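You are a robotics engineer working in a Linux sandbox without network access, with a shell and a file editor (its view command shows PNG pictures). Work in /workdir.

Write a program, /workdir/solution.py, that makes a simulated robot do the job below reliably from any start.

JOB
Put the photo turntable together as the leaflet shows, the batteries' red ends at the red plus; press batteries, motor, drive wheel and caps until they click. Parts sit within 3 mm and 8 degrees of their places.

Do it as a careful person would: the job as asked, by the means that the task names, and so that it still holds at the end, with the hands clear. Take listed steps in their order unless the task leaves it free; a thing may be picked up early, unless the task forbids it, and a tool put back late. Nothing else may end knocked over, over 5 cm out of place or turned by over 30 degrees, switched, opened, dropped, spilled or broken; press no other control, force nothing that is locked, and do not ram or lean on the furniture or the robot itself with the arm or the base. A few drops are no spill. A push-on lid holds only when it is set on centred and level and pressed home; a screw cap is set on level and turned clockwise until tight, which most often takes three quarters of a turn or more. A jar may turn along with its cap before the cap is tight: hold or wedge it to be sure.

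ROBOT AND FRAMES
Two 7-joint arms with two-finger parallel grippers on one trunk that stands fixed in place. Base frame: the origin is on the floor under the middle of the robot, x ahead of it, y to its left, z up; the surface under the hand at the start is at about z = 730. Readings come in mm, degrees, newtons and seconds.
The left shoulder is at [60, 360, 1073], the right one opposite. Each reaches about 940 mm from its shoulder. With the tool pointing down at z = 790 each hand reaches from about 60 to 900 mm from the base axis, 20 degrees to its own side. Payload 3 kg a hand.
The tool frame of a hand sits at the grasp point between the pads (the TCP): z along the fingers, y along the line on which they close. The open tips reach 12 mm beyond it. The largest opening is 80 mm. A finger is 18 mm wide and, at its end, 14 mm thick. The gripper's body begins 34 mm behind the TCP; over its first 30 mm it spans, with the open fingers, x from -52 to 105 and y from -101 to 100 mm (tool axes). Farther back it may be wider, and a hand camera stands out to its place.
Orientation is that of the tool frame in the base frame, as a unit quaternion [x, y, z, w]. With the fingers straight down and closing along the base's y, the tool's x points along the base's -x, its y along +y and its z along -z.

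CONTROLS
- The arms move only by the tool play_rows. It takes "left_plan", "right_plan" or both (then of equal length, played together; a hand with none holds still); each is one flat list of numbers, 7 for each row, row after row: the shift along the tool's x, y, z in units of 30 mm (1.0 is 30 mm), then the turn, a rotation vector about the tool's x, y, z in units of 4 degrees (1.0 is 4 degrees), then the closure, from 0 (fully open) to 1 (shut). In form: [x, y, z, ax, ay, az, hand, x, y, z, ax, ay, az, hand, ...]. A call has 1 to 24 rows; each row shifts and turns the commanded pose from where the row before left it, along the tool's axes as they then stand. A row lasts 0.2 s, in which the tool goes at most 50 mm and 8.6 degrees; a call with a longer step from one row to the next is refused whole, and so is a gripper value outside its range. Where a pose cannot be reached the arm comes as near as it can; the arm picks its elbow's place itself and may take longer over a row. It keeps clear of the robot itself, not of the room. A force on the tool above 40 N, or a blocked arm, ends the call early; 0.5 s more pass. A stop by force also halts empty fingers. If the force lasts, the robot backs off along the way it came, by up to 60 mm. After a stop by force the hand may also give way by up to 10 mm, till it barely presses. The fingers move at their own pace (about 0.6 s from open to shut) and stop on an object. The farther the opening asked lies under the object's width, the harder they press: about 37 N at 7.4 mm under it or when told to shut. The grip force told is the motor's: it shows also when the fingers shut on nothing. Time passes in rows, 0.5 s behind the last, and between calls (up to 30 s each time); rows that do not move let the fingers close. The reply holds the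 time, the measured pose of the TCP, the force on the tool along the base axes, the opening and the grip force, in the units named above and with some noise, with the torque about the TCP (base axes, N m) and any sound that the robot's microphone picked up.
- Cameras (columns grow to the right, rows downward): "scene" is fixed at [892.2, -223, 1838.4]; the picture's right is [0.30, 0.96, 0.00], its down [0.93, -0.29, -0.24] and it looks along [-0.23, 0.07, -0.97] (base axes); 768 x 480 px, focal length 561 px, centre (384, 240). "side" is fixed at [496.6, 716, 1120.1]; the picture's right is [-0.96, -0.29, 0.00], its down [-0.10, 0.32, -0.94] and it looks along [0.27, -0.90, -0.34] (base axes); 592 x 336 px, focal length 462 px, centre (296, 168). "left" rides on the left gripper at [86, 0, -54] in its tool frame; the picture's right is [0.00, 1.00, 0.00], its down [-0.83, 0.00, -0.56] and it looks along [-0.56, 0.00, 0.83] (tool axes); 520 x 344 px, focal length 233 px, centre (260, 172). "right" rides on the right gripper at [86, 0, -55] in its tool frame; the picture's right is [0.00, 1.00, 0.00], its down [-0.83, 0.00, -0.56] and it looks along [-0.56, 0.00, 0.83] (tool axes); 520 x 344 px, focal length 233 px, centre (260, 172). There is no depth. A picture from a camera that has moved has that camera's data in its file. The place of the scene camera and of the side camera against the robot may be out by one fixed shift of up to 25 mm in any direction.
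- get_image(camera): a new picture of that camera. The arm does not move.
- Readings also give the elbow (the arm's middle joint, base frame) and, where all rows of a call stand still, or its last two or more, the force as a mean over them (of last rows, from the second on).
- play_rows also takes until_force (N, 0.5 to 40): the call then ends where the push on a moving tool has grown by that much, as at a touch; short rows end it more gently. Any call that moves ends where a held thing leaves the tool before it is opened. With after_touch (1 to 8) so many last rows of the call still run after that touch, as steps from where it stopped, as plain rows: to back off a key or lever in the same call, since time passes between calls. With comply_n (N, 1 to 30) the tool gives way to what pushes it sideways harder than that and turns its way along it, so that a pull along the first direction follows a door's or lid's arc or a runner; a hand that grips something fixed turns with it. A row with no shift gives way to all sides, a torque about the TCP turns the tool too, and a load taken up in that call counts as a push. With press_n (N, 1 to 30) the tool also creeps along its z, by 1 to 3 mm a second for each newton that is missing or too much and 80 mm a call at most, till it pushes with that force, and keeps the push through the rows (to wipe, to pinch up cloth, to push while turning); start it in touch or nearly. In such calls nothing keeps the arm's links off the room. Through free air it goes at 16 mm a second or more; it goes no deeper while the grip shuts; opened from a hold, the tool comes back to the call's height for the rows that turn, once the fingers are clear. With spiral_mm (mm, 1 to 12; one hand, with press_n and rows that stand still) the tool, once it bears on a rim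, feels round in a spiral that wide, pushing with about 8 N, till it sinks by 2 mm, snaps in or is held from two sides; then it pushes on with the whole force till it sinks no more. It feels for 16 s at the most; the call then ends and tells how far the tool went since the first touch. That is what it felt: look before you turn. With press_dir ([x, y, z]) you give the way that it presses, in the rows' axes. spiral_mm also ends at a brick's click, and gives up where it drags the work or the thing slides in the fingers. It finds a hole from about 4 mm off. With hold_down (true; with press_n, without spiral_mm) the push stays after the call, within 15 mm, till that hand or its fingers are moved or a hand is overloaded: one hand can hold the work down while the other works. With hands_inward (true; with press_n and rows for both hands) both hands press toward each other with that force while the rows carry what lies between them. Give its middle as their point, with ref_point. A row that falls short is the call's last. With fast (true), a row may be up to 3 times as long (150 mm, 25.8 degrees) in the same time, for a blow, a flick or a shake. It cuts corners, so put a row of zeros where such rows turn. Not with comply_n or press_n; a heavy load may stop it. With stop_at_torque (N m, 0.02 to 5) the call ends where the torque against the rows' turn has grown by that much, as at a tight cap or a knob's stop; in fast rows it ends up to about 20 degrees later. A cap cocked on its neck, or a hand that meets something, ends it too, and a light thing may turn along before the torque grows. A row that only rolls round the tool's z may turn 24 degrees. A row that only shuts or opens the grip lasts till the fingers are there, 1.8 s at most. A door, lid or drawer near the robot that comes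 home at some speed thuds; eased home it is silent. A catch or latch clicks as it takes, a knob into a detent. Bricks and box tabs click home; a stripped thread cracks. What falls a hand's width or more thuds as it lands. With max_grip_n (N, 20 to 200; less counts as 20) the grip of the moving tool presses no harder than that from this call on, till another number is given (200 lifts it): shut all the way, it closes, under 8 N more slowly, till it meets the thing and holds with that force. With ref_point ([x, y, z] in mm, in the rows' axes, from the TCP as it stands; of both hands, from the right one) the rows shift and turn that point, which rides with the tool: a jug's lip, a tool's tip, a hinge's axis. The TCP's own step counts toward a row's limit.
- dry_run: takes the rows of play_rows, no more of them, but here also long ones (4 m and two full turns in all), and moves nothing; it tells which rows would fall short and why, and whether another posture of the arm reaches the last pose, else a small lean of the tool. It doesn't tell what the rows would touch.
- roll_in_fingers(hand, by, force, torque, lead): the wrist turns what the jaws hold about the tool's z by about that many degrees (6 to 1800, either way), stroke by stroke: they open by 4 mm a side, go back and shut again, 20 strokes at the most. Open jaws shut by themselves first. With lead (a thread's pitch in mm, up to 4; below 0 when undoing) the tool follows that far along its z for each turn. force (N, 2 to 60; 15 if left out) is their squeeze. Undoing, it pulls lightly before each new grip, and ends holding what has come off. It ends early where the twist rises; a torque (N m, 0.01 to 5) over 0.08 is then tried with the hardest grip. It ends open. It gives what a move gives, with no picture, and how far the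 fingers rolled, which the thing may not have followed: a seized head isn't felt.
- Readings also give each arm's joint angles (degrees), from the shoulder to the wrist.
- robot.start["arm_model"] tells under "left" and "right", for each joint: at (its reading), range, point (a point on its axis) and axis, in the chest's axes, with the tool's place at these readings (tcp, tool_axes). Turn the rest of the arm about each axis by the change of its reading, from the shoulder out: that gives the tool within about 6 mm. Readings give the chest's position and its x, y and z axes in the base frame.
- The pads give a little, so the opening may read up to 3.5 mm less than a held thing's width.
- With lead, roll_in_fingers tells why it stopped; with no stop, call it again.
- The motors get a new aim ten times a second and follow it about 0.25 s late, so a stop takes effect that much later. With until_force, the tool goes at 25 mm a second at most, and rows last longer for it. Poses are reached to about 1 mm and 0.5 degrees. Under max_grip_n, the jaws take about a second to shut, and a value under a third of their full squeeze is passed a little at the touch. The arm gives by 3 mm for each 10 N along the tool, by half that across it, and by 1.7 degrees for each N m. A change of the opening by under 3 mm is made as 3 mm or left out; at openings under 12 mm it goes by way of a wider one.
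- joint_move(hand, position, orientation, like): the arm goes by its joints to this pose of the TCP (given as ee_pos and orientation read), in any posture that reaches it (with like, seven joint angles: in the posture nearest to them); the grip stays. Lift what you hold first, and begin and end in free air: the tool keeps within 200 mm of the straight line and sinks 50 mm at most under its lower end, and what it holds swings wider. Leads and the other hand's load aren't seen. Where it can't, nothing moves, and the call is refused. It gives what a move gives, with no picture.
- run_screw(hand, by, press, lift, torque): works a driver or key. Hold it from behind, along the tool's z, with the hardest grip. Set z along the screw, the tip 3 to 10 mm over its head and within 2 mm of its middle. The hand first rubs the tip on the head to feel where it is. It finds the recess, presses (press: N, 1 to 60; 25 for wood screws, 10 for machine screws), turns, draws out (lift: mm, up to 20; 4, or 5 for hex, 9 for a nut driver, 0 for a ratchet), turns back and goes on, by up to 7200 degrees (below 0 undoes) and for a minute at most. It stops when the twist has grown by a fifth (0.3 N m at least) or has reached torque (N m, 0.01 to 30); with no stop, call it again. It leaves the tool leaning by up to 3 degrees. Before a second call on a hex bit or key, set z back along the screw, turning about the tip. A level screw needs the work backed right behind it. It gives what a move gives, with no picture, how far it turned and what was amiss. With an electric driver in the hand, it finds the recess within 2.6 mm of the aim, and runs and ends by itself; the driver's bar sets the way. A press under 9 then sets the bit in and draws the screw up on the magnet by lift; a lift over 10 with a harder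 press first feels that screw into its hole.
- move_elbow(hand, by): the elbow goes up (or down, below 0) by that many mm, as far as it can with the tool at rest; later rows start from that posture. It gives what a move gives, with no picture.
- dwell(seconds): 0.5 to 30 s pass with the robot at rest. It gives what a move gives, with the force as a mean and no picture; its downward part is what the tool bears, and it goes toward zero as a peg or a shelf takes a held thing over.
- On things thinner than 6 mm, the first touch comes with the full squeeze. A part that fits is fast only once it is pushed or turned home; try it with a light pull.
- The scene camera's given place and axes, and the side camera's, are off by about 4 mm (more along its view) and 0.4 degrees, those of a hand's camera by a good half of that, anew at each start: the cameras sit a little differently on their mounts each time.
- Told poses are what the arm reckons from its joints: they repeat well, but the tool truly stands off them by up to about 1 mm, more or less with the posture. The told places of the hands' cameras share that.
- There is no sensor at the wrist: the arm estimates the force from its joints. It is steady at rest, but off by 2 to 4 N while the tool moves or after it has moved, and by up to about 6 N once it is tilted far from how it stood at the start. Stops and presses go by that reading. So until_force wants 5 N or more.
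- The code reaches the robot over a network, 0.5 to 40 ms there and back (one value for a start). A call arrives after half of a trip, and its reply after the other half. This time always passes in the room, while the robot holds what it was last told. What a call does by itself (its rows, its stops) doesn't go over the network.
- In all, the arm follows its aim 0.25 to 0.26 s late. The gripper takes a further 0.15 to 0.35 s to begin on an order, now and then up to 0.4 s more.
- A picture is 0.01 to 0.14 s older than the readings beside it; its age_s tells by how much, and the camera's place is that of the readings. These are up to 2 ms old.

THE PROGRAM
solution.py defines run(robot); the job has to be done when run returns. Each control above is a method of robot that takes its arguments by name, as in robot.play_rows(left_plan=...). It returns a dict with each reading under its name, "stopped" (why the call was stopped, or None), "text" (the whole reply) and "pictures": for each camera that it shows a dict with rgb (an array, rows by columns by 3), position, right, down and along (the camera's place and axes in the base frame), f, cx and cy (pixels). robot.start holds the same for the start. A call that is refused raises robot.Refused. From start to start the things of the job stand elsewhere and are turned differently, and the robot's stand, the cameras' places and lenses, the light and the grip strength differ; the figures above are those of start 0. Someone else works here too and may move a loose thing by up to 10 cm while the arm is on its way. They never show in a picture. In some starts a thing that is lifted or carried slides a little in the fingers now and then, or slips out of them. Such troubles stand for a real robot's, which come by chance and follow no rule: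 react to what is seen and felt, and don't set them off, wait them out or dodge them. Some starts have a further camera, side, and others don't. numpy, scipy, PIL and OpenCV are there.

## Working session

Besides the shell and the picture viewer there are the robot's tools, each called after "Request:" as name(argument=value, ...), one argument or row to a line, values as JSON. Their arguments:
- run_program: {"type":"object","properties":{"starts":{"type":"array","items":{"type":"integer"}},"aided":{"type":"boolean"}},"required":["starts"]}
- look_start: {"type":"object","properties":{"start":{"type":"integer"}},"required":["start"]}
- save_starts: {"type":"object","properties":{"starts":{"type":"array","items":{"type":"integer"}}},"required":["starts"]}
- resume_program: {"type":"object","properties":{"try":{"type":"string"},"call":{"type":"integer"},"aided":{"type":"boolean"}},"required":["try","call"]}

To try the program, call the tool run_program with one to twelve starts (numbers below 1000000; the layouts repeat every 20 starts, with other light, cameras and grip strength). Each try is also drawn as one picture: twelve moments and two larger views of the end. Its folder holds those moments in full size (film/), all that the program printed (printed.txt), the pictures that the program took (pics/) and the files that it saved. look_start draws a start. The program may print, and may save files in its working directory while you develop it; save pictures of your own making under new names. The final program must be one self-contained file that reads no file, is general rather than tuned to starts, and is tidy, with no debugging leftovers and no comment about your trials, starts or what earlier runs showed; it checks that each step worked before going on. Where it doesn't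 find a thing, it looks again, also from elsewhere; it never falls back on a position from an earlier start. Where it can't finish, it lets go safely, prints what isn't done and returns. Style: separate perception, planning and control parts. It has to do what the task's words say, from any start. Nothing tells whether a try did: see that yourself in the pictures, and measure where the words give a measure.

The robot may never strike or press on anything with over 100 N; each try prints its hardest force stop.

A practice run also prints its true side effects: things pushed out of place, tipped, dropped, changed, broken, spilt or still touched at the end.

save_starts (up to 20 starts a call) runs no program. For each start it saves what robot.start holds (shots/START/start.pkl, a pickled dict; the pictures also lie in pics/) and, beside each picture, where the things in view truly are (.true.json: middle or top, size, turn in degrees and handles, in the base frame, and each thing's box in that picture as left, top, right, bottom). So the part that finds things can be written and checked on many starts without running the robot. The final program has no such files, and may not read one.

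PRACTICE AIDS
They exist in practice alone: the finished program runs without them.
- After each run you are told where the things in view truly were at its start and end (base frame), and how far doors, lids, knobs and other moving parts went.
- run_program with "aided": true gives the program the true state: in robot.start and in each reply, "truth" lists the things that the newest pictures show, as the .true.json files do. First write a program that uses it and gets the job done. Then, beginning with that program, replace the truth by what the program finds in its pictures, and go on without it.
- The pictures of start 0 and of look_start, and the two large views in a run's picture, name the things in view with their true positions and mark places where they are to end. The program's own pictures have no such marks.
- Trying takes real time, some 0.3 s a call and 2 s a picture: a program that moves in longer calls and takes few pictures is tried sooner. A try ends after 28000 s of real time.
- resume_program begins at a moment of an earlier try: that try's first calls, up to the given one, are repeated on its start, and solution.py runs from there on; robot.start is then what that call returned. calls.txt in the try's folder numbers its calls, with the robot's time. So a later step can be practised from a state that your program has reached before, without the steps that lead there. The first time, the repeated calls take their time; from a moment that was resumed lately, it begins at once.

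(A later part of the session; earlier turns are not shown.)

```bash
cd /workdir && cat src/20_perception.py
```

```text
# ----------------------------------------------------------------------------
# Perception
# ----------------------------------------------------------------------------

# Hue range, saturation range and brightness range (as a share of the table's) of each colour.
COLOURS = {
    "red": ((-9, 13), (0.36, 1.0), (0.1, 9)), "orange": ((8, 36), (0.55, 1.0), (0.08, 9)),
    "brass": ((12, 62), (0.3, 1.0), (0.08, 9)), "yellow": ((36, 68), (0.35, 1.0), (0.2, 9)),
    "green": ((85, 162), (0.2, 1.0), (0.08, 9)), "teal": ((162, 200), (0.3, 1.0), (0.08, 9)),
    "blue": ((205, 250), (0.35, 1.0), (0.1, 9)), "pink": ((-55, -3), (0.17, 0.58), (0.15, 9)),
    "pale": ((0, 359.9), (0.0, 0.17), (0.4, 9)), "steel": ((0, 359.9), (0.0, 0.26), (0.2, 9)),
    "dark": ((0, 359.9), (0.0, 0.3), (0.0, 0.8)),
}
EDGE_NOISE = 0.6    # pixels
LEVEL = 0.01        # a spread that holds an angle fixed
WORTH_A_LOOK = 0.3  # likeness from afar
UNMISTAKABLE = 0.6  # likeness from afar that ends a search
CONVINCING = 0.45   # likeness from close by


def camera_pose(picture):
    pose = shift(*picture["position"])
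    axes = np.column_stack([picture["right"], picture["down"], picture["along"]])
    pose[:3, :3] = Rotation.from_matrix(axes).as_matrix()
    return pose


def table_colour(picture):
    """The colour of the bare table in a picture of the whole work place."""
    pixels = picture["rgb"][:picture["rgb"].shape[0] * 2 // 3].reshape(-1, 3).astype(float)
    high, low = pixels.max(1), pixels.min(1)
    plain = (high - low < 0.26 * high) & (pixels[:, 1] >= pixels[:, 2]) & (high > np.median(high)) & (high < 250)
    return np.median(pixels[plain] if plain.any() else pixels, axis=0)


@dataclass
class Camera:
    """A hand's camera: its pose in the tool frame, and the colour in which it shows the bare table."""
    mount: np.ndarray
    white: np.ndarray


class View:
    """A picture, with the camera's place and the things known to block its sight."""

    def __init__(self, picture, camera, tool, opening):
        self.camera, self.tool = camera, tool
        self.raw = picture, opening  # DEV
        self.focal, self.centre = picture["f"], np.array([picture["cx"], picture["cy"]])
        self.size = np.array(picture["rgb"].shape[1::-1])
        self.blockers = [(finger_shape(opening), tool)]
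        self.rgb = cv2.GaussianBlur(picture["rgb"].astype(np.float32), (0, 0), 0.5)
        self.tones = 255.0 * (self.rgb / 255.0) ** 0.7
        balanced = np.minimum(self.rgb / camera.white, 255.0 / camera.white.max())
        self.hsv = cv2.cvtColor(balanced.astype(np.float32), cv2.COLOR_RGB2HSV)
        self.masks = {}
        self.grain, self.directions = self.edge_directions()

    @property
    def pose(self):
        return self.tool @ self.camera.mount

    @property
    def eye(self):
        return self.pose[:3, 3]

    def edge_directions(self):
        """The picture's grain, and per pixel the doubled angle of its edge as a vector of length up to 1."""
        across, down = (cv2.Sobel(self.tones, cv2.CV_32F, *axis, scale=0.125) for axis in ((1, 0), (0, 1)))
        xx, yy, xy = (cv2.GaussianBlur(m.sum(2), (0, 0), 0.8) for m in (across ** 2, down ** 2, across * down))
        grain = math.sqrt(np.percentile(xx + yy, 35))
        return grain, np.dstack([xx - yy, 2 * xy]) / (xx + yy + (2.5 + 1.5 * grain) ** 2)[..., None]

    def mask(self, colour):
        if colour not in self.masks:
            (first, last), saturation, value = COLOURS[colour]
            self.masks[colour] = (((self.hsv[..., 0] - first) % 360 <= last - first)
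                                  & (self.hsv[..., 1] >= saturation[0]) & (self.hsv[..., 1] <= saturation[1])
                                  & (self.hsv[..., 2] >= value[0]) & (self.hsv[..., 2] <= value[1]))
        return self.masks[colour]

    def near(self, colour):
        return cv2.dilate(self.mask(colour).astype(np.uint8), np.ones((3, 3))) > 0

    def project(self, points):
        local = apply(inverse(self.pose), points)
        return self.centre + self.focal * local[..., :2] / np.maximum(local[..., 2:], 1.0)

    def inside(self, pixels, margin=3):
        return ((pixels >= margin) & (pixels < self.size - margin)).all(-1)

    def sample(self, image, pixels):
        columns, rows = np.moveaxis(np.clip(pixels, 0, self.size - 1).astype(int), -1, 0)
        return image[rows, columns]

    def sees(self, points, blockers=()):
        seen = self.inside(self.project(points))
        for shape, pose in (*self.blockers, *blockers):
            back = inverse(pose)
            seen &= ~shape.hides(apply(back, self.eye), apply(back, points))
        return seen

    def edges(self, shape, pose, blockers=()):
        """The shape's edge points and directions that show in this picture, in the shape's frame."""
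        points, tangents = shape.edges(apply(inverse(pose), self.eye))
        rays = apply(pose, points) - self.eye
        across = np.linalg.norm(np.cross(rays, tangents @ pose[:3, :3].T), axis=1) > 0.25 * np.linalg.norm(rays, axis=1)
        seen = across & self.sees(apply(pose, points), blockers)
        return points[seen], tangents[seen]

    def normals(self, points, tangents):
        step = self.project(points + 0.1 * tangents) - self.project(points)
        return np.c_[step[:, 1], -step[:, 0]] / (np.linalg.norm(step, axis=1, keepdims=True) + 1e-9)

    def nearest_edges(self, pixels, normals, reach):
        """For each pixel, how far along its normal the picture's edge lies, and how far to trust that."""
        offsets = np.arange(-reach - 1.0, reach + 1.01, 0.5)
        profile = 0.0
        for aside in (-1, 0, 1):
            spots = pixels + aside * normals[:, ::-1] * (-1, 1) - 0.5
            grid = (spots[:, None] + offsets[:, None] * normals[:, None]).astype(np.float32)
            profile = profile + cv2.remap(self.tones, grid, None, cv2.INTER_LINEAR,
                                          borderMode=cv2.BORDER_REPLICATE) / 3
        slope = np.linalg.norm(profile[:, 2:] - profile[:, :-2], axis=2)
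        before, here, after, offsets = slope[:, :-2], slope[:, 1:-1], slope[:, 2:], offsets[2:-2]
        merit = ((here >= before) & (here > after)) * np.sqrt(here) * np.exp(-(offsets / reach) ** 2)
        best = np.arange(len(pixels)), merit.argmax(1)
        bend = np.minimum(before[best] - 2 * here[best] + after[best], -1e-6)
        found = (merit[best] > 0) & (here[best] > 2.0 + self.grain)
        offset = offsets[best[1]] + 0.25 * (before[best] - after[best]) / bend
        return np.where(found, offset, 0.0), found * np.minimum(here[best] / 25.0, 1.0)

    def measure(self, points, tangents, reach):
        """Edge misfits in pixels, their weights, and their rates of change as the points move."""
        pixels, normals = self.project(points), self.normals(points, tangents)
        offsets, weights = self.nearest_edges(pixels, normals, reach)
        depth = apply(inverse(self.pose), points)[:, 2:]
        rates = np.c_[self.focal * normals, -((pixels - self.centre) * normals).sum(1)] / depth
        return -offsets, weights, rates @ self.pose[:3, :3].T


def robust_step(rates, misfits, weights, spreads, offsets, scale):
    """The change of the unknowns that best removes the misfits, keeping each near its prior."""
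    prior = 1.0 / np.asarray(spreads, float) ** 2
    step = np.zeros(len(prior))
    for _ in range(6):
        trust = weights / (1.0 + ((misfits + rates @ step) / scale) ** 2) / EDGE_NOISE ** 2
        step = -np.linalg.solve((rates.T * trust) @ rates + np.diag(prior),
                                rates.T @ (trust * misfits) + prior * offsets)
    return step


def motion_rates(points, rates, frame):
    """How misfits change as the points shift along and turn about the axes of a frame."""
    return np.c_[rates @ frame[:3, :3], np.radians(np.cross(points - frame[:3, 3], rates)) @ frame[:3, :3]]


def fit(shape, pose, views, spreads, axes=None, blockers=(), reaches=(5, 3, 2, 1.5)):
    """Moves a shape onto its edges in the views.

    `spreads` tell how far it may be off along and about the `axes` (by default the base frame's).
    """
    axes = np.eye(4) if axes is None else axes
    moved = np.zeros(6)
    for index, reach in enumerate(reaches):
        if index % 2 == 0:
            edges = [(view, *view.edges(shape, pose, blockers)) for view in views]
        frame, rows = placed(axes, pose[:3, 3]), []
        for view, points, tangents in edges:
            if len(points):
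                points = apply(pose, points)
                misfits, weights, rates = view.measure(points, tangents @ pose[:3, :3].T, reach)
                rows.append((motion_rates(points, rates, frame), misfits, weights))
        if not rows:
            break
        step = robust_step(*map(np.concatenate, zip(*rows)), spreads, moved, 0.3 * reach)
        moved += step
        pose = frame @ shift(*step[:3]) @ turn(*step[3:]) @ inverse(frame) @ pose
    return pose


def edge_match(shape, pose, view, blockers=()):
    """From 0 to 1, how much of the shape's edges the picture shows at this pose."""
    points, tangents = view.edges(shape, pose, blockers)
    if len(points) < 8:
        return 0.0
    points, tangents = apply(pose, points), tangents @ pose[:3, :3].T
    misfits, weights, _ = view.measure(points, tangents, 2.5)
    aligned = (view.sample(view.directions, view.project(points)) * doubled(view.normals(points, tangents))).sum(1)
    return float(np.mean((weights > 0) * np.exp(-(misfits / 1.2) ** 2) * np.clip(2 * aligned, 0, 1)))


def colour_match(shape, pose, view, blockers=()):
    """From 0 to 1, how much of the shape's surface has its colour in the picture."""
    shares = []
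    for colour, probes in shape.colours(apply(inverse(pose), view.eye)):
        probes = apply(pose, probes)
        shares += list(view.sample(view.mask(colour), view.project(probes[view.sees(probes, blockers)])))
    return float(np.mean(shares)) if shares else 1.0


def likeness(shape, pose, view, blockers=()):
    return edge_match(shape, pose, view, blockers) * min(1.0, 1.6 * colour_match(shape, pose, view, blockers))


def presence(shape, pose, view, blockers=()):
    """As `likeness`, but for close views, in which the hand's shadow takes much of the colour away."""
    return edge_match(shape, pose, view, blockers) * min(1.0, 5 * colour_match(shape, pose, view, blockers))


def doubled(normals):
    return np.c_[normals[:, 0] ** 2 - normals[:, 1] ** 2, 2 * normals[:, 0] * normals[:, 1]]


def sweep(shape, pose, view, shifts, blockers=()):
    """A rough likeness of the shape for each of these shifts of its pose."""
    eye = apply(inverse(pose), view.eye)
    points, tangents = view.edges(shape, pose, blockers)
    if len(points) < 8:
        return np.zeros(len(shifts))
    keep = np.linspace(0, len(points) - 1, min(len(points), 150)).astype(int)
    points, tangents = apply(pose, points[keep]), tangents[keep] @ pose[:3, :3].T
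    pixels = view.project(points + shifts[:, None])
    aligned = (view.sample(view.directions, pixels) * doubled(view.normals(points, tangents))).sum(2)
    shares = [view.sample(view.mask(colour), view.project(apply(pose, probes) + shifts[:, None]))
              for colour, probes in shape.colours(eye)]
    shares = np.hstack(shares) if shares else np.zeros((len(shifts), 0))
    return (aligned * view.inside(pixels)).mean(1) * (np.minimum(1.0, 0.1 + 1.6 * shares.mean(1)) if shares.size else 1.0)


def level_grid(half, step):
    ticks = np.arange(-half, half + 1e-6, step)
    return np.array([[x, y, 0.0] for x in ticks for y in ticks])


def pixel_size(view, pose):
    return (apply(inverse(view.pose), pose[:3, 3])[2]) / view.focal


def track(kind, pose, view, span, spin=0.0, blockers=()):
    """The pose within `span` mm and `spin` degrees of the given one at which a thing shows best."""
    step = max(1.5 * pixel_size(view, pose), span / 14.0)
    shifts = level_grid(span, step) if span else np.zeros((1, 3))
    turn_step = min(15.0, math.degrees(2 * step / kind.radius))
    count = round(spin / turn_step) if kind.period else 0
    best = (-1.0, pose)
    for angle in np.arange(-count, count + 1) * turn_step:
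        trial = turned(pose, turn(z=angle))
        scores = sweep(kind.shape, trial, view, shifts, blockers)
        if scores.max() > best[0]:
            best = (scores.max(), shift(*shifts[scores.argmax()]) @ trial)
    return best[1]


def lock_on(kind, pose, view):
    """Where a thing seems to be to a camera whose place is known only roughly."""
    trials = [fit(kind.shape, track(kind, above(pose, height), view, 16), [view], (5, 5, 5, LEVEL, LEVEL, 2))
              for height in (-8, -4, 0, 4, 8)]
    return max(trials, key=lambda trial: edge_match(kind.shape, trial, view))


def calibrate(camera, kind, pose, views, spreads):
    """Finds how the camera sits on the hand from views of one thing; returns that thing's pose."""
    spreads = np.r_[spreads, 3, 3, 5, [0.3] * 3, [0.04] * 3 * len(views)]
    moved = np.concatenate([np.zeros(12)] + [(lock_on(kind, pose, view) - pose)[:3, 3] for view in views])
    for reach in (4, 4, 3, 3, 2, 1.5, 1.5):
        rows = []
        for index, view in enumerate(views):
            own = slice(12 + 3 * index, 15 + 3 * index)
            seen = shift(*moved[own]) @ pose
            points, tangents = view.edges(kind.shape, seen)
            if len(points):
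                points = apply(seen, points)
                misfits, weights, rates = view.measure(points, tangents @ pose[:3, :3].T, reach)
                block = np.zeros((len(points), len(spreads)))
                block[:, :6] = motion_rates(points, rates, shift(*pose[:3, 3]))
                block[:, 6:12], block[:, own] = -motion_rates(points, rates, view.pose), rates
                rows.append((block, misfits, weights))
        if not rows:
            break
        step = robust_step(*map(np.concatenate, zip(*rows)), spreads, moved, 0.3 * reach)
        moved += step
        pose = shift(*step[:3]) @ turned(pose, turn(*step[3:6]))
        camera.mount = camera.mount @ shift(*step[6:9]) @ turn(*step[9:12])
    return pose


@dataclass(eq=False)
class Sighting:
    kind: Kind
    pose: np.ndarray
    likeness: float


def search(kind, view, centres, attitude, blockers=()):
    """Sightings of a kind of thing, in one attitude but at any turn, among places on a level grid."""
    shape = kind.outline or kind.shape
    probes = [(kind.colour, attitude[:3, 3])]
    if kind.outline or not kind.period:
        probes = [(colour, probe) for colour, points in shape.colours(np.array([0.0, 0.0, 500.0]))
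                  for probe in apply(attitude, points[1::2])]
    pixels = [(colour, view.project(centres + probe)) for colour, probe in probes]
    hits = [view.inside(spots) & view.sample(view.near(colour), spots) for colour, spots in pixels]
    centres = centres[np.mean(hits, axis=0) >= 0.5]
    angles = np.arange(0, kind.period, 15.0) if kind.period and not kind.outline else [0.0]
    tiles = np.floor(centres[:, :2] / 60.0).astype(int) @ (1000, 1)
    peaks = []
    for tile in np.unique(tiles):
        spots = centres[tiles == tile]
        middle = spots.mean(0)
        for angle in angles:
            pose = shift(*middle) @ turn(z=angle) @ attitude
            scores = sweep(shape, pose, view, spots - middle, blockers)
            for index in np.argsort(-scores)[:12]:
                if scores[index] > 0.2:
                    peaks.append((scores[index], shift(*spots[index] - middle) @ pose))
    sightings, tried = [], []
    for _, pose in sorted(peaks, key=lambda peak: -peak[0]):
        if len(tried) < 10 and all(gap(pose, other) > 0.8 * kind.radius for other in tried):
            tried.append(pose)
            if kind.outline:
                pose = fit(shape, pose, [view], (5, 5, 4, 0.01, 0.01, 0.01), blockers=blockers)
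                if likeness(shape, pose, view, blockers) < WORTH_A_LOOK:
                    continue
                pose = track(kind, pose, view, 0.0, kind.period / 2, blockers)
            spreads = (5, 5, 3, 0.01, 0.01, 10 if kind.period else 0.01)
            pose = fit(kind.shape, pose, [view], spreads, blockers=blockers, reaches=(3, 2, 1.5))
            sightings.append(Sighting(kind, pose, likeness(kind.shape, pose, view, blockers)))
    return sightings



def refine(kind, pose, views, blockers=(), height=3.0):
    """The pose of a thing that lies about here; broad things may lie a little aslant."""
    tilt = 3.0 if kind in BROAD else LEVEL
    spreads = (4, 4, height, tilt, tilt, 8 if kind.period else LEVEL)
    return fit(kind.shape, pose, views, spreads, blockers=blockers, reaches=(4, 3, 2, 1.5))


def refine_resting(kind, pose, views, blockers=()):
    """As `refine`, but a level thing close to the table, the tray or its rails is taken to rest there."""
    pose = refine(kind, pose, views, blockers)
    level = min((TABLE, TRAY_FLOOR, TRAY_FLOOR + kind.stand), key=lambda z: abs(z + kind.rest - pose[2, 3])) + kind.rest
    if len(views) < 2 or abs(level - pose[2, 3]) > 2.2 or angle_between(pose[:3, 2], UP) > 1.5:
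        return pose
    log('   free z', pose[2, 3] - level)  # DEV
    return refine(kind, placed(pose, (*pose[:2, 3], level)), views, blockers, 0.02)


def refine_held(kind, hold, view, blockers):
    """A held part's pose in the tool frame, and whether it still sits about as it was taken."""
    def settle(start, sink, pitch):
        spreads = (0.05, 0.5, sink, 0.1, pitch, 0.3 if kind.period else LEVEL)
        pose = fit(kind.shape, start, [view], spreads, axes=view.tool, blockers=blockers, reaches=(4, 3, 2, 1.5))
        return inverse(view.tool) @ pose, presence(kind.shape, pose, view, blockers)

    kept, kept_score = settle(view.tool @ hold, 1, 0.2)
    sinks = np.outer(np.arange(-4, 12, 0.5), view.tool[:3, 2])
    pitched = [view.tool @ placed(turn(y=pitch) @ hold, hold[:3, 3]) for pitch in range(-30, 31, 3)]
    scores = np.array([sweep(kind.shape, pose, view, sinks, blockers) for pose in pitched])
    row, column = np.unravel_index(scores.argmax(), scores.shape)
    slid, slid_score = settle(shift(*sinks[column]) @ pitched[row], 3, 5)
    log('   held', kept[:3, 3] - hold[:3, 3], kept_score, '| slid', slid[2, 3] - hold[2, 3], rotation_vector(slid @ inverse(hold))[1], slid_score)  # DEV
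    far = abs(slid[2, 3] - hold[2, 3]) > 2.2 or abs(rotation_vector(slid @ inverse(hold))[1]) > 4
    if far and slid_score > kept_score + 0.12:
        return slid, False
    return kept, kept_score >= WORTH_A_LOOK and abs(kept[2, 3] - hold[2, 3]) < 2.2


def places_in_view(view, height, step=2.5):
    """A level grid of the places that a view shows well."""
    centres = level_grid(340, step) + (view.eye[0] + 120, view.eye[1], height)
    pixels = view.project(centres)
    steep = np.linalg.norm((centres - view.eye)[:, :2], axis=1) < 1.6 * (view.eye[2] - height)
    return centres[view.inside(pixels) & steep & (centres[:, 0] > WORK_AREA[0]) & (centres[:, 0] < WORK_AREA[1])]


class Bench:
    """What is known of the work place: the base, the parts built in, and the loose parts."""

    def __init__(self):
        self.base = None
        self.whole = BASE  # the turntable as far as it is built
        self.built = []
        self.loose = []
        self.rims = []     # of the trays, as (shape, pose)
        self.bumps = []    # unknown things that the fingers have met, as (shape, pose)

    def add(self, step):
        """Records a part as built in. Broad parts hide the base and become its landmarks."""
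        self.built.append(step)
        small = [solid for step in self.built if step.kind not in BROAD
                 for solid in step.kind.shape.mounted(step.seat, plain=True)]
        broad = [solid for step in self.built if step.kind in BROAD
                 for solid in (step.kind.outline or step.kind.shape).mounted(step.seat)]
        self.whole = replace(BASE, shape=Shape(*BASE.shape.mounted(np.eye(4)), *small, *broad),
                             outline=Shape(*BASE_RIM, *broad))

    def turntable(self):
        return [(self.whole.shape, self.base)]

    def obstacles(self, but=None):
        return self.turntable() + [(part.kind.shape, part.pose) for part in self.loose if part is not but]

    def in_the_way(self, part):
        return self.obstacles(but=part) + self.rims + self.bumps

    def best(self, kind):
        return max((part for part in self.loose if part.kind is kind), key=lambda part: part.likeness, default=None)

    def forget(self, part):
        self.loose = [other for other in self.loose if other is not part]

    def on_base(self, pose):
        x, y, _ = apply(inverse(self.base), pose[:3, 3])
        return math.hypot(x, y) < BASE.radius or (-135 < x < 0 and abs(y) < 42)

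    def note(self, sightings):
        """Adds sightings; where two claim one place, or the kit has no more such, the most convincing stay."""
        kept = []
        missing = Counter(step.kind for step in leaflet()[len(self.built):])
        for part in sorted(self.loose + sightings, key=lambda part: -part.likeness):
            if part.likeness >= WORTH_A_LOOK and missing[part.kind] and all(
                    gap(part.pose, other.pose) > 0.95 * max(part.kind.radius, other.kind.radius) for other in kept):
                kept.append(part)
                missing[part.kind] -= 1
        self.loose = kept

    def scan(self, view, kinds):
        """Notes the loose parts of these kinds that a view shows."""
        centres = places_in_view(view, TRAY_FLOOR)
        self.note([part for kind in kinds for part in search(kind, view, centres, shift(z=kind.rest))
                   if not self.on_base(part.pose)])

    def find_base(self, view):
        """Searches a view for the base; returns how far above the table it seems to stand, or None."""
        sightings = search(self.whole, view, places_in_view(view, TABLE), np.eye(4))
        best = max(sightings, key=lambda sighting: sighting.likeness, default=None)
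        log('find_base', [(s.pose[:3, 3], s.likeness) for s in sightings if s.likeness > 0.2])  # DEV
        if best is None or best.likeness < WORTH_A_LOOK:
            return None
        self.base = placed(best.pose, (*best.pose[:2, 3], TABLE))
        return best.pose[2, 3] - TABLE

    def follow_base(self, view, blockers=(), span=6.0):
        """Brings the base's pose up to date; False if the view does not show it about where it was."""
        shape = self.whole.shape
        pose = track(self.whole, self.base, view, span, span / 2, blockers)
        pose = fit(shape, pose, [view], (3, 3, 0.3, LEVEL, LEVEL, 3), blockers=blockers, reaches=(3, 2, 1.5, 1.5))
        score = edge_match(shape, pose, view, blockers)
        log('base', pose[:3, 3], bearing(pose[:3, 0]), score)  # DEV
        mark('base', view, BASE, pose)  # DEV
        if score >= WORTH_A_LOOK:
            self.base = placed(pose, (*pose[:2, 3], TABLE))
        return score >= WORTH_A_LOOK

    def plus_sides(self, views):
        """For each battery bay, the side of the base's y on which the red plus is."""
        def redness(x, side):
            marks = apply(self.base @ shift(x, 8 * side, 12), level_grid(4, 1.0))
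            return sum(view.sample(view.mask("red"), view.project(marks))[view.sees(marks)].sum() for view in views)
        return [max((-1, 1), key=lambda side: redness(x, side)) for x in BATTERY_BAYS]


def tray_rims(views, step=2.0):
    """The rims of the trays that the views show, as (shape, pose)."""
    grid = level_grid(600, step) + (*np.mean([view.eye[:2] for view in views], axis=0), TABLE)
    pink = np.zeros(len(grid), bool)
    for view in views:
        foot, top = view.project(grid), view.project(grid + 10 * UP)
        pink |= view.inside(foot) & view.sample(view.mask("pink"), foot) & view.sample(view.mask("pink"), top)
    cells = pink.reshape(round(math.sqrt(len(grid))), -1).astype(np.uint8)
    count, labels, stats, _ = cv2.connectedComponentsWithStats(cv2.morphologyEx(cells, cv2.MORPH_OPEN, np.ones((5, 5))))
    rims = []
    for label in range(1, count):
        if stats[label, cv2.CC_STAT_AREA] * step ** 2 > 150 ** 2:
            (x, y), (length, width), angle = cv2.minAreaRect(grid[labels.ravel() == label, :2].astype(np.float32))
            rims.append((rim_shape(length + step, width + step), shift(x, y, TABLE) @ turn(z=angle)))
            log('tray', x, y, length, width, angle)  # DEV
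    return rims


def bare_places(view, step=5.0):
    """Places on the bare table or tray: their positions, and how far the bare patch reaches round each."""
    strong = np.linalg.norm(view.directions, axis=2) > 0.3
    table = view.mask("pale") & (np.abs(view.hsv[..., 2] - 1.0) < 0.45)
    grid = level_grid(300, step) + (view.eye[0] + 120, view.eye[1], TABLE)
    count = round(math.sqrt(len(grid)))
    positions, reaches = [], []
    for surface, height in ((table, TABLE), (view.mask("pink"), TRAY_FLOOR)):
        grid[:, 2] = height
        bare = cv2.erode((surface & ~strong).astype(np.uint8), np.ones((2, 2)))
        cells = (view.sample(bare, view.project(grid)) & view.sees(grid)).reshape(count, count).astype(np.uint8)
        reach = step * cv2.distanceTransform(np.pad(cells, 1), cv2.DIST_L2, 5)[1:-1, 1:-1].ravel()
        positions.append(grid[reach > 0])
        reaches.append(reach[reach > 0])
    return np.vstack(positions), np.concatenate(reaches)
```

```bash
cd /workdir && cat src/30_planning.py src/40_control.py
```

```text
# ----------------------------------------------------------------------------
# Planning
# ----------------------------------------------------------------------------

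FULL_OPENING = 80.0
TIP = 12.0             # the finger tips reach this far beyond the TCP
TRAVEL = TABLE + 100   # at this height of the TCP a held part clears the turntable
PLAY = 1.8             # between each finger and a part that it has let go
ENOUGH_ROOM = 2.5
ROLLS = (0, 8, -8, 15, -15)
SLIGHT_LEANS = (0, 4, -4, 8, -8)
ALL_LEANS = SLIGHT_LEANS + (-14, -20, -25, -30)


class Reach:
    """Which tool poses an arm can take."""

    def __init__(self, start, side):
        model = start["arm_model"][side]
        points, axes = np.array(model["point"]), np.array(model["axis"])
        self.shoulder = points[1] + start["chest position"]
        self.length = np.linalg.norm(points[3] - points[1]) + np.linalg.norm(points[4] - points[3])
        self.wrist_back = (model["tcp"] - points[4]) @ np.array(model["tool_axes"])[2]
        self.wrist_aside = np.linalg.norm(np.cross(points[6] - points[4], axes[6]))
        tool = np.eye(4)
        tool[:3, :3] = np.array(model["tool_axes"]).T
        low, high = model["range"][6]
        self.middle_twist = (heading_and_tilt(tool)[0] - bearing(model["tcp"] - points[1])
                             + np.sign(axes[6][2]) * ((low + high) / 2 - model["at"][6]))
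        self.twist_range = (high - low) / 2

    def slack(self, tool):
        """How far the arm is from being stretched out."""
        offset = tool[:3, 3] - self.wrist_back * tool[:3, 2] - self.shoulder
        along = offset @ tool[:3, 2]
        aside = np.linalg.norm(offset - along * tool[:3, 2]) - self.wrist_aside
        return self.length - math.hypot(along, aside)

    def outward(self, pose):
        return bearing(pose[:3, 3] - self.shoulder)

    def twist(self, tool):
        """The last joint's angle from the middle of its range."""
        return wrap(heading_and_tilt(tool)[0] - self.outward(tool) - self.middle_twist)

    def unwound(self, tool):
        """The tool's heading, counted on within the wrist's range, and its tilt."""
        return self.outward(tool) + self.middle_twist + self.twist(tool), heading_and_tilt(tool)[1]

    def allows(self, tool, slack=5.0):
        return self.slack(tool) >= slack and abs(self.twist(tool)) <= self.twist_range - 8

    def strain(self, tool):
        """A cost that grows as the arm nears its limits."""
        return 0.1 * max(0.0, 20.0 - self.slack(tool)) + (self.twist(tool) / self.twist_range) ** 2


def finger_points(opening):
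    """Points on the fingers' outsides, in the tool frame."""
    return np.array([[x, side * (opening / 2 + share * thickness), z]
                     for z, thickness in ((12, 14), (8, 14), (4, 14), (0, 14), (-4, 14), (-8, 14),
                                          (-12, 18), (-16, 22), (-21, 26), (-27, 32))
                     for x in (-9, -4.5, 0, 4.5, 9) for share in (0, 0.33, 0.67, 1) for side in (-1, 1)])


PALM_POINTS = np.array([[x, y, -34.0] for x in np.linspace(-52, 105, 21) for y in np.linspace(-100, 100, 26)])


def room(tool, opening, obstacles):
    """The least distance between the hand and the obstacles, given as (shape, pose)."""
    fingers, palm = apply(tool, finger_points(opening)), apply(tool, PALM_POINTS)
    points = np.vstack([fingers, palm[palm[:, 2] < TRAVEL - 30]])
    to_leaflet = WORK_AREA[1] + 0.6 * (palm[:, 2] - TABLE) - palm[:, 0]
    return min([palm[:, 2].min() - TABLE - 12, to_leaflet.min()]
               + [shape.distance(apply(inverse(pose), points)) for shape, pose in obstacles if gap(pose, tool) < 280])


def holding(grip, lean=0.0, flip=0.0):
    """The part's pose in the tool frame; a leaning hand keeps its lower corner at the grip."""
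    tips = shift(*grip.point) @ turn(z=grip.spin + flip) @ shift(lean / 6.0, 0, 9 * math.sin(math.radians(abs(lean))))
    return inverse(tips @ hand_axes(0, lean) @ shift(z=-TIP))


def symmetries(kind, rolls=(0,)):
    """The turns of a part that make no difference."""
    return [turn(z=spin) @ turn(x=roll) for spin in np.arange(0, 360, kind.period or 15)
            for roll in (rolls if kind.lying else (0,))]


@dataclass
class Approach:
    """A tool pose at which a part is taken or left."""
    tool: np.ndarray
    opening: float
    room: float
    cost: float


def best_approach(reach, tools, openings, obstacles):
    """The reachable tool pose with the most room and the least strain, or None."""
    best = None
    costs = [(reach.strain(tool) + 0.04 * angle_between(tool[:3, 2], -UP)
              + 0.02 * (apply(tool, PALM_POINTS)[:, 0].max() - tool[0, 3]), tool)
             for tool in tools if reach.allows(tool)]
    for cost, tool in sorted(costs, key=lambda entry: entry[0]):
        for index, opening in enumerate(openings):
            if best and cost + index >= best.cost:
                break
            spare = room(tool, opening, obstacles)
            total = cost + index + 4 * max(0.0, ENOUGH_ROOM - spare)
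            if best is None or total < best.cost:
                best = Approach(tool, opening, spare, total)
    return best


def plan_take(reach, part, grip, hold, obstacles):
    tools = [part.pose @ same @ inverse(hold) for same in symmetries(part.kind)]
    approach = best_approach(reach, tools, [grip.width + 2 * margin for margin in grip.margins], obstacles)
    return approach if approach and approach.room > -0.5 else None


def plan_leave(reach, kind, place, grip, hold, obstacles, rolls=(0,)):
    tools = [place @ same @ inverse(hold) for same in symmetries(kind, rolls)]
    return best_approach(reach, tools, [grip.width + 2 * PLAY], obstacles)


@dataclass
class Carry:
    """How an arm takes a part so that it can leave it at a given place."""
    grip: Grip
    hold: np.ndarray
    take: Approach
    cost: float


def plan_carry(reach, part, place, obstacles, building):
    """The best carry, or None. For building, the hand stays nearly upright and uses the part's first grip."""
    kind, best = part.kind, None
    for grip in kind.grips[:1] if building else kind.grips:
        for lean in SLIGHT_LEANS if building else ALL_LEANS:
            for flip in (0, 180) if kind.period or grip.point[:2] != (0, 0) else (0,):
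                cost = 0.3 * abs(lean) + (0 if building else 0.02 * grip.spin + 0.1 * grip.point[2])
                if best and cost >= best.cost:
                    continue
                hold = holding(grip, lean, flip)
                take = plan_take(reach, part, grip, hold, obstacles)
                leave = take and plan_leave(reach, kind, place, grip, hold, obstacles, ROLLS if building else (0,))
                if leave and (best is None or cost + take.cost + leave.cost < best.cost):
                    best = Carry(grip, hold, take, cost + take.cost + leave.cost)
    return best


def plan_draw(reach, base, steps):
    """The gap between two forks that faces the robot, as a frame with x inward, and how far
    the base must come that way for the arm to reach every seat with ease."""
    front = min((base @ turn(z=angle) for angle in range(0, 360, 60)), key=lambda frame: abs(bearing(frame[:3, 0])))
    for distance in range(0, 150, 5):
        tools = [placed(FINGERS_DOWN, (base @ step.seat)[:3, 3] - distance * front[:3, 0] + TIP * UP) for step in steps]
        if min(map(reach.slack, tools)) >= 25:
            break
    return front, distance


def free_spots(part, builder, bare, bench):
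    """Bare places, best first, from which the building arm could take a part with ease."""
    kind, (positions, reaches) = part.kind, bare
    obstacles, in_the_way = bench.obstacles(but=part), bench.in_the_way(part)
    nearest = min(pose[0, 3] for _, pose in obstacles)
    merit = (np.minimum(reaches, kind.radius + 15) - 0.03 * np.linalg.norm(positions - part.pose[:3, 3], axis=1)
             - np.maximum(0.0, nearest - 30 - positions[:, 0]))
    rim = np.array([turn(z=angle)[:3, 0] * kind.radius * share for angle in range(0, 360, 8) for share in (0.5, 1)])
    tried = []
    for position in positions[np.argsort(-merit)]:
        spot = shift(*position) @ shift(z=kind.rest)
        if len(tried) > 200:
            break
        if any(gap(spot, other) < 12 for other in tried):
            continue
        tried.append(spot)
        if any(shape.distance(apply(inverse(pose) @ spot, rim + 4 * UP)) < 10 for shape, pose in obstacles):
            continue
        for spin in range(0, int(kind.period) or 1, 180):
            place = spot @ turn(z=spin)
            take = plan_take(builder, Sighting(kind, place, 1.0), kind.grips[0], holding(kind.grips[0]), in_the_way)
            if take and take.cost < 4 and builder.slack(take.tool) > 20:
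                yield place
# ----------------------------------------------------------------------------
# Control
# ----------------------------------------------------------------------------

MOST_ROWS = 24


@dataclass
class Load:
    """A part in the fingers."""
    part: Sighting    # as it lay before it was lifted
    grip: Grip
    hold: np.ndarray  # its pose in the tool frame


class Arm:
    """One arm with its gripper and hand camera."""

    def __init__(self, robot, side):
        self.robot, self.side = robot, side
        self.reply = robot.start
        self.aim = self.pose
        self.closure = 0.0
        self.reach = Reach(robot.start, side)
        picture = robot.start["pictures"][side]
        self.camera = Camera(inverse(self.pose) @ camera_pose(picture), table_colour(picture))
        self.load = None
        self.clicked = False

    @property
    def pose(self):
        pose = shift(*self.reply[self.side + "_ee_pos"])
        pose[:3, :3] = Rotation.from_quat(self.reply[self.side + "_orientation"]).as_matrix()
        return pose

    @property
    def opening(self):
        return self.reply[self.side + "_gripper_width"]

    @property
    def force(self):
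        return np.array(self.reply[self.side + "_force"], float)

    def holds(self, grip):
        return abs(self.opening - grip.width) < 4

    def picture(self):
        return self.robot.get_image(camera=self.side)["pictures"][self.side]

    def look(self):
        """A view from the hand's camera, taken at rest."""
        return View(self.picture(), self.camera, self.pose, self.opening)

    def set_opening(self, opening):
        self.closure = 1.0 - min(opening, FULL_OPENING) / FULL_OPENING
        self.play([self.aim])

    def move(self, *waypoints, stride=35.0, rest=1, **options):
        """Goes through the waypoints in straight lines; False if the robot stopped early."""
        poses = []
        for target in waypoints:
            poses += self.line(poses[-1] if poses else self.aim, target, stride)
        poses += poses[-1:] * rest
        return all(self.play(poses[first:first + MOST_ROWS], **options) for first in range(0, len(poses), MOST_ROWS))

    def travel(self, target):
        """Goes up, over and down to a pose in free air."""
        height = max(TRAVEL, min(self.aim[2, 3], target[2, 3]))
        corners = [placed(pose, (*pose[:2, 3], height)) for pose in (self.aim, target) if pose[2, 3] < height - 1]
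        if not self.move(*corners, target, rest=2):
            raise Trouble("the " + self.side + " arm was stopped on its way: " + self.reply["stopped"])
        self.follow_reading(0.3)

    def rise(self, height):
        self.move(above(self.aim, height), stride=8)

    def line(self, start, end, stride):
        """Poses from start to end; the wrist turns the way that its range allows."""
        (heading0, tilt0), (heading1, tilt1) = self.reach.unwound(start), self.reach.unwound(end)
        length = np.linalg.norm(end[:3, 3] - start[:3, 3])
        angle = abs(heading1 - heading0) + np.linalg.norm(tilt1 - tilt0)
        count = max(1, math.ceil(length / stride), math.ceil(angle / 8.0))
        return [placed(turn(*tilt0 + (tilt1 - tilt0) * t) @ hand_axes(heading0 + (heading1 - heading0) * t),
                       start[:3, 3] + (end[:3, 3] - start[:3, 3]) * t)
                for t in np.arange(1, count + 1) / count]

    def play(self, poses, **options):
        rows, previous = [], self.aim
        for pose in poses:
            step = inverse(previous) @ pose
            rows += [*step[:3, 3] / 30.0, *rotation_vector(step) / 4.0, self.closure]
            previous = pose
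        try:
            self.reply = self.robot.play_rows(**{self.side + "_plan": [float(v) for v in rows]}, **options)
        except self.robot.Refused as refusal:
            raise Trouble("a move was refused: " + str(refusal)) from refusal
        self.clicked |= any(sound in self.reply["text"].partition("heard:")[2] for sound in ("snap", "click"))
        stopped = self.reply["stopped"] is not None
        self.aim = nearest_on([self.aim, *poses], self.pose) if stopped else previous
        if stopped and "commanded pose is now the measured one" in self.reply["stopped"]:
            self.aim = self.pose
        if "press_n" in options:
            self.aim = placed(self.aim, (*self.aim[:2, 3], self.pose[2, 3]))
        if self.load and not self.holds(self.load.grip):
            name, self.load = self.load.part.kind.name, None
            raise Trouble("the " + name + " slipped out of the fingers")
        return not stopped

    def follow_reading(self, share):
        """Rows start from the commanded pose, which is not told; in free air the readings scatter round it."""
        error = inverse(self.aim) @ self.pose
        if np.linalg.norm(error[:3, 3]) > 4.0:
            share = 1.0
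        self.aim = self.aim @ shift(*share * error[:3, 3]) @ turn(*share * rotation_vector(error))

    def home_in(self, target, steps=3):
        """Comes down to a pose in short steps, each of which corrects a share of what the readings show."""
        for remaining in range(steps - 1, -1, -1):
            self.follow_reading(0.4)
            self.move(above(target, 1.5 * remaining), stride=8.0, rest=0)
            log('   home_in', self.pose[:3, 3] - above(target, 1.5 * remaining)[:3, 3], rotation_vector(self.pose @ inverse(target)))  # DEV

    def press_until_click(self):
        """Presses straight down, harder and harder, until a click is heard."""
        for push in (12, 20, 28):
            self.move(self.aim, rest=6, press_n=push, press_dir=[float(v) for v in -self.aim[2, :3]])
            log('press', push, self.pose[:3, 3], self.force, self.clicked)  # DEV
            if self.clicked:
                return

    def let_go(self):
        """Opens just enough to free the load, and rises clear of it."""
        width, self.load = self.load.grip.width, None
        self.set_opening(width + 2 * PLAY)
        self.rise(25)
        self.follow_reading(1.0)
```

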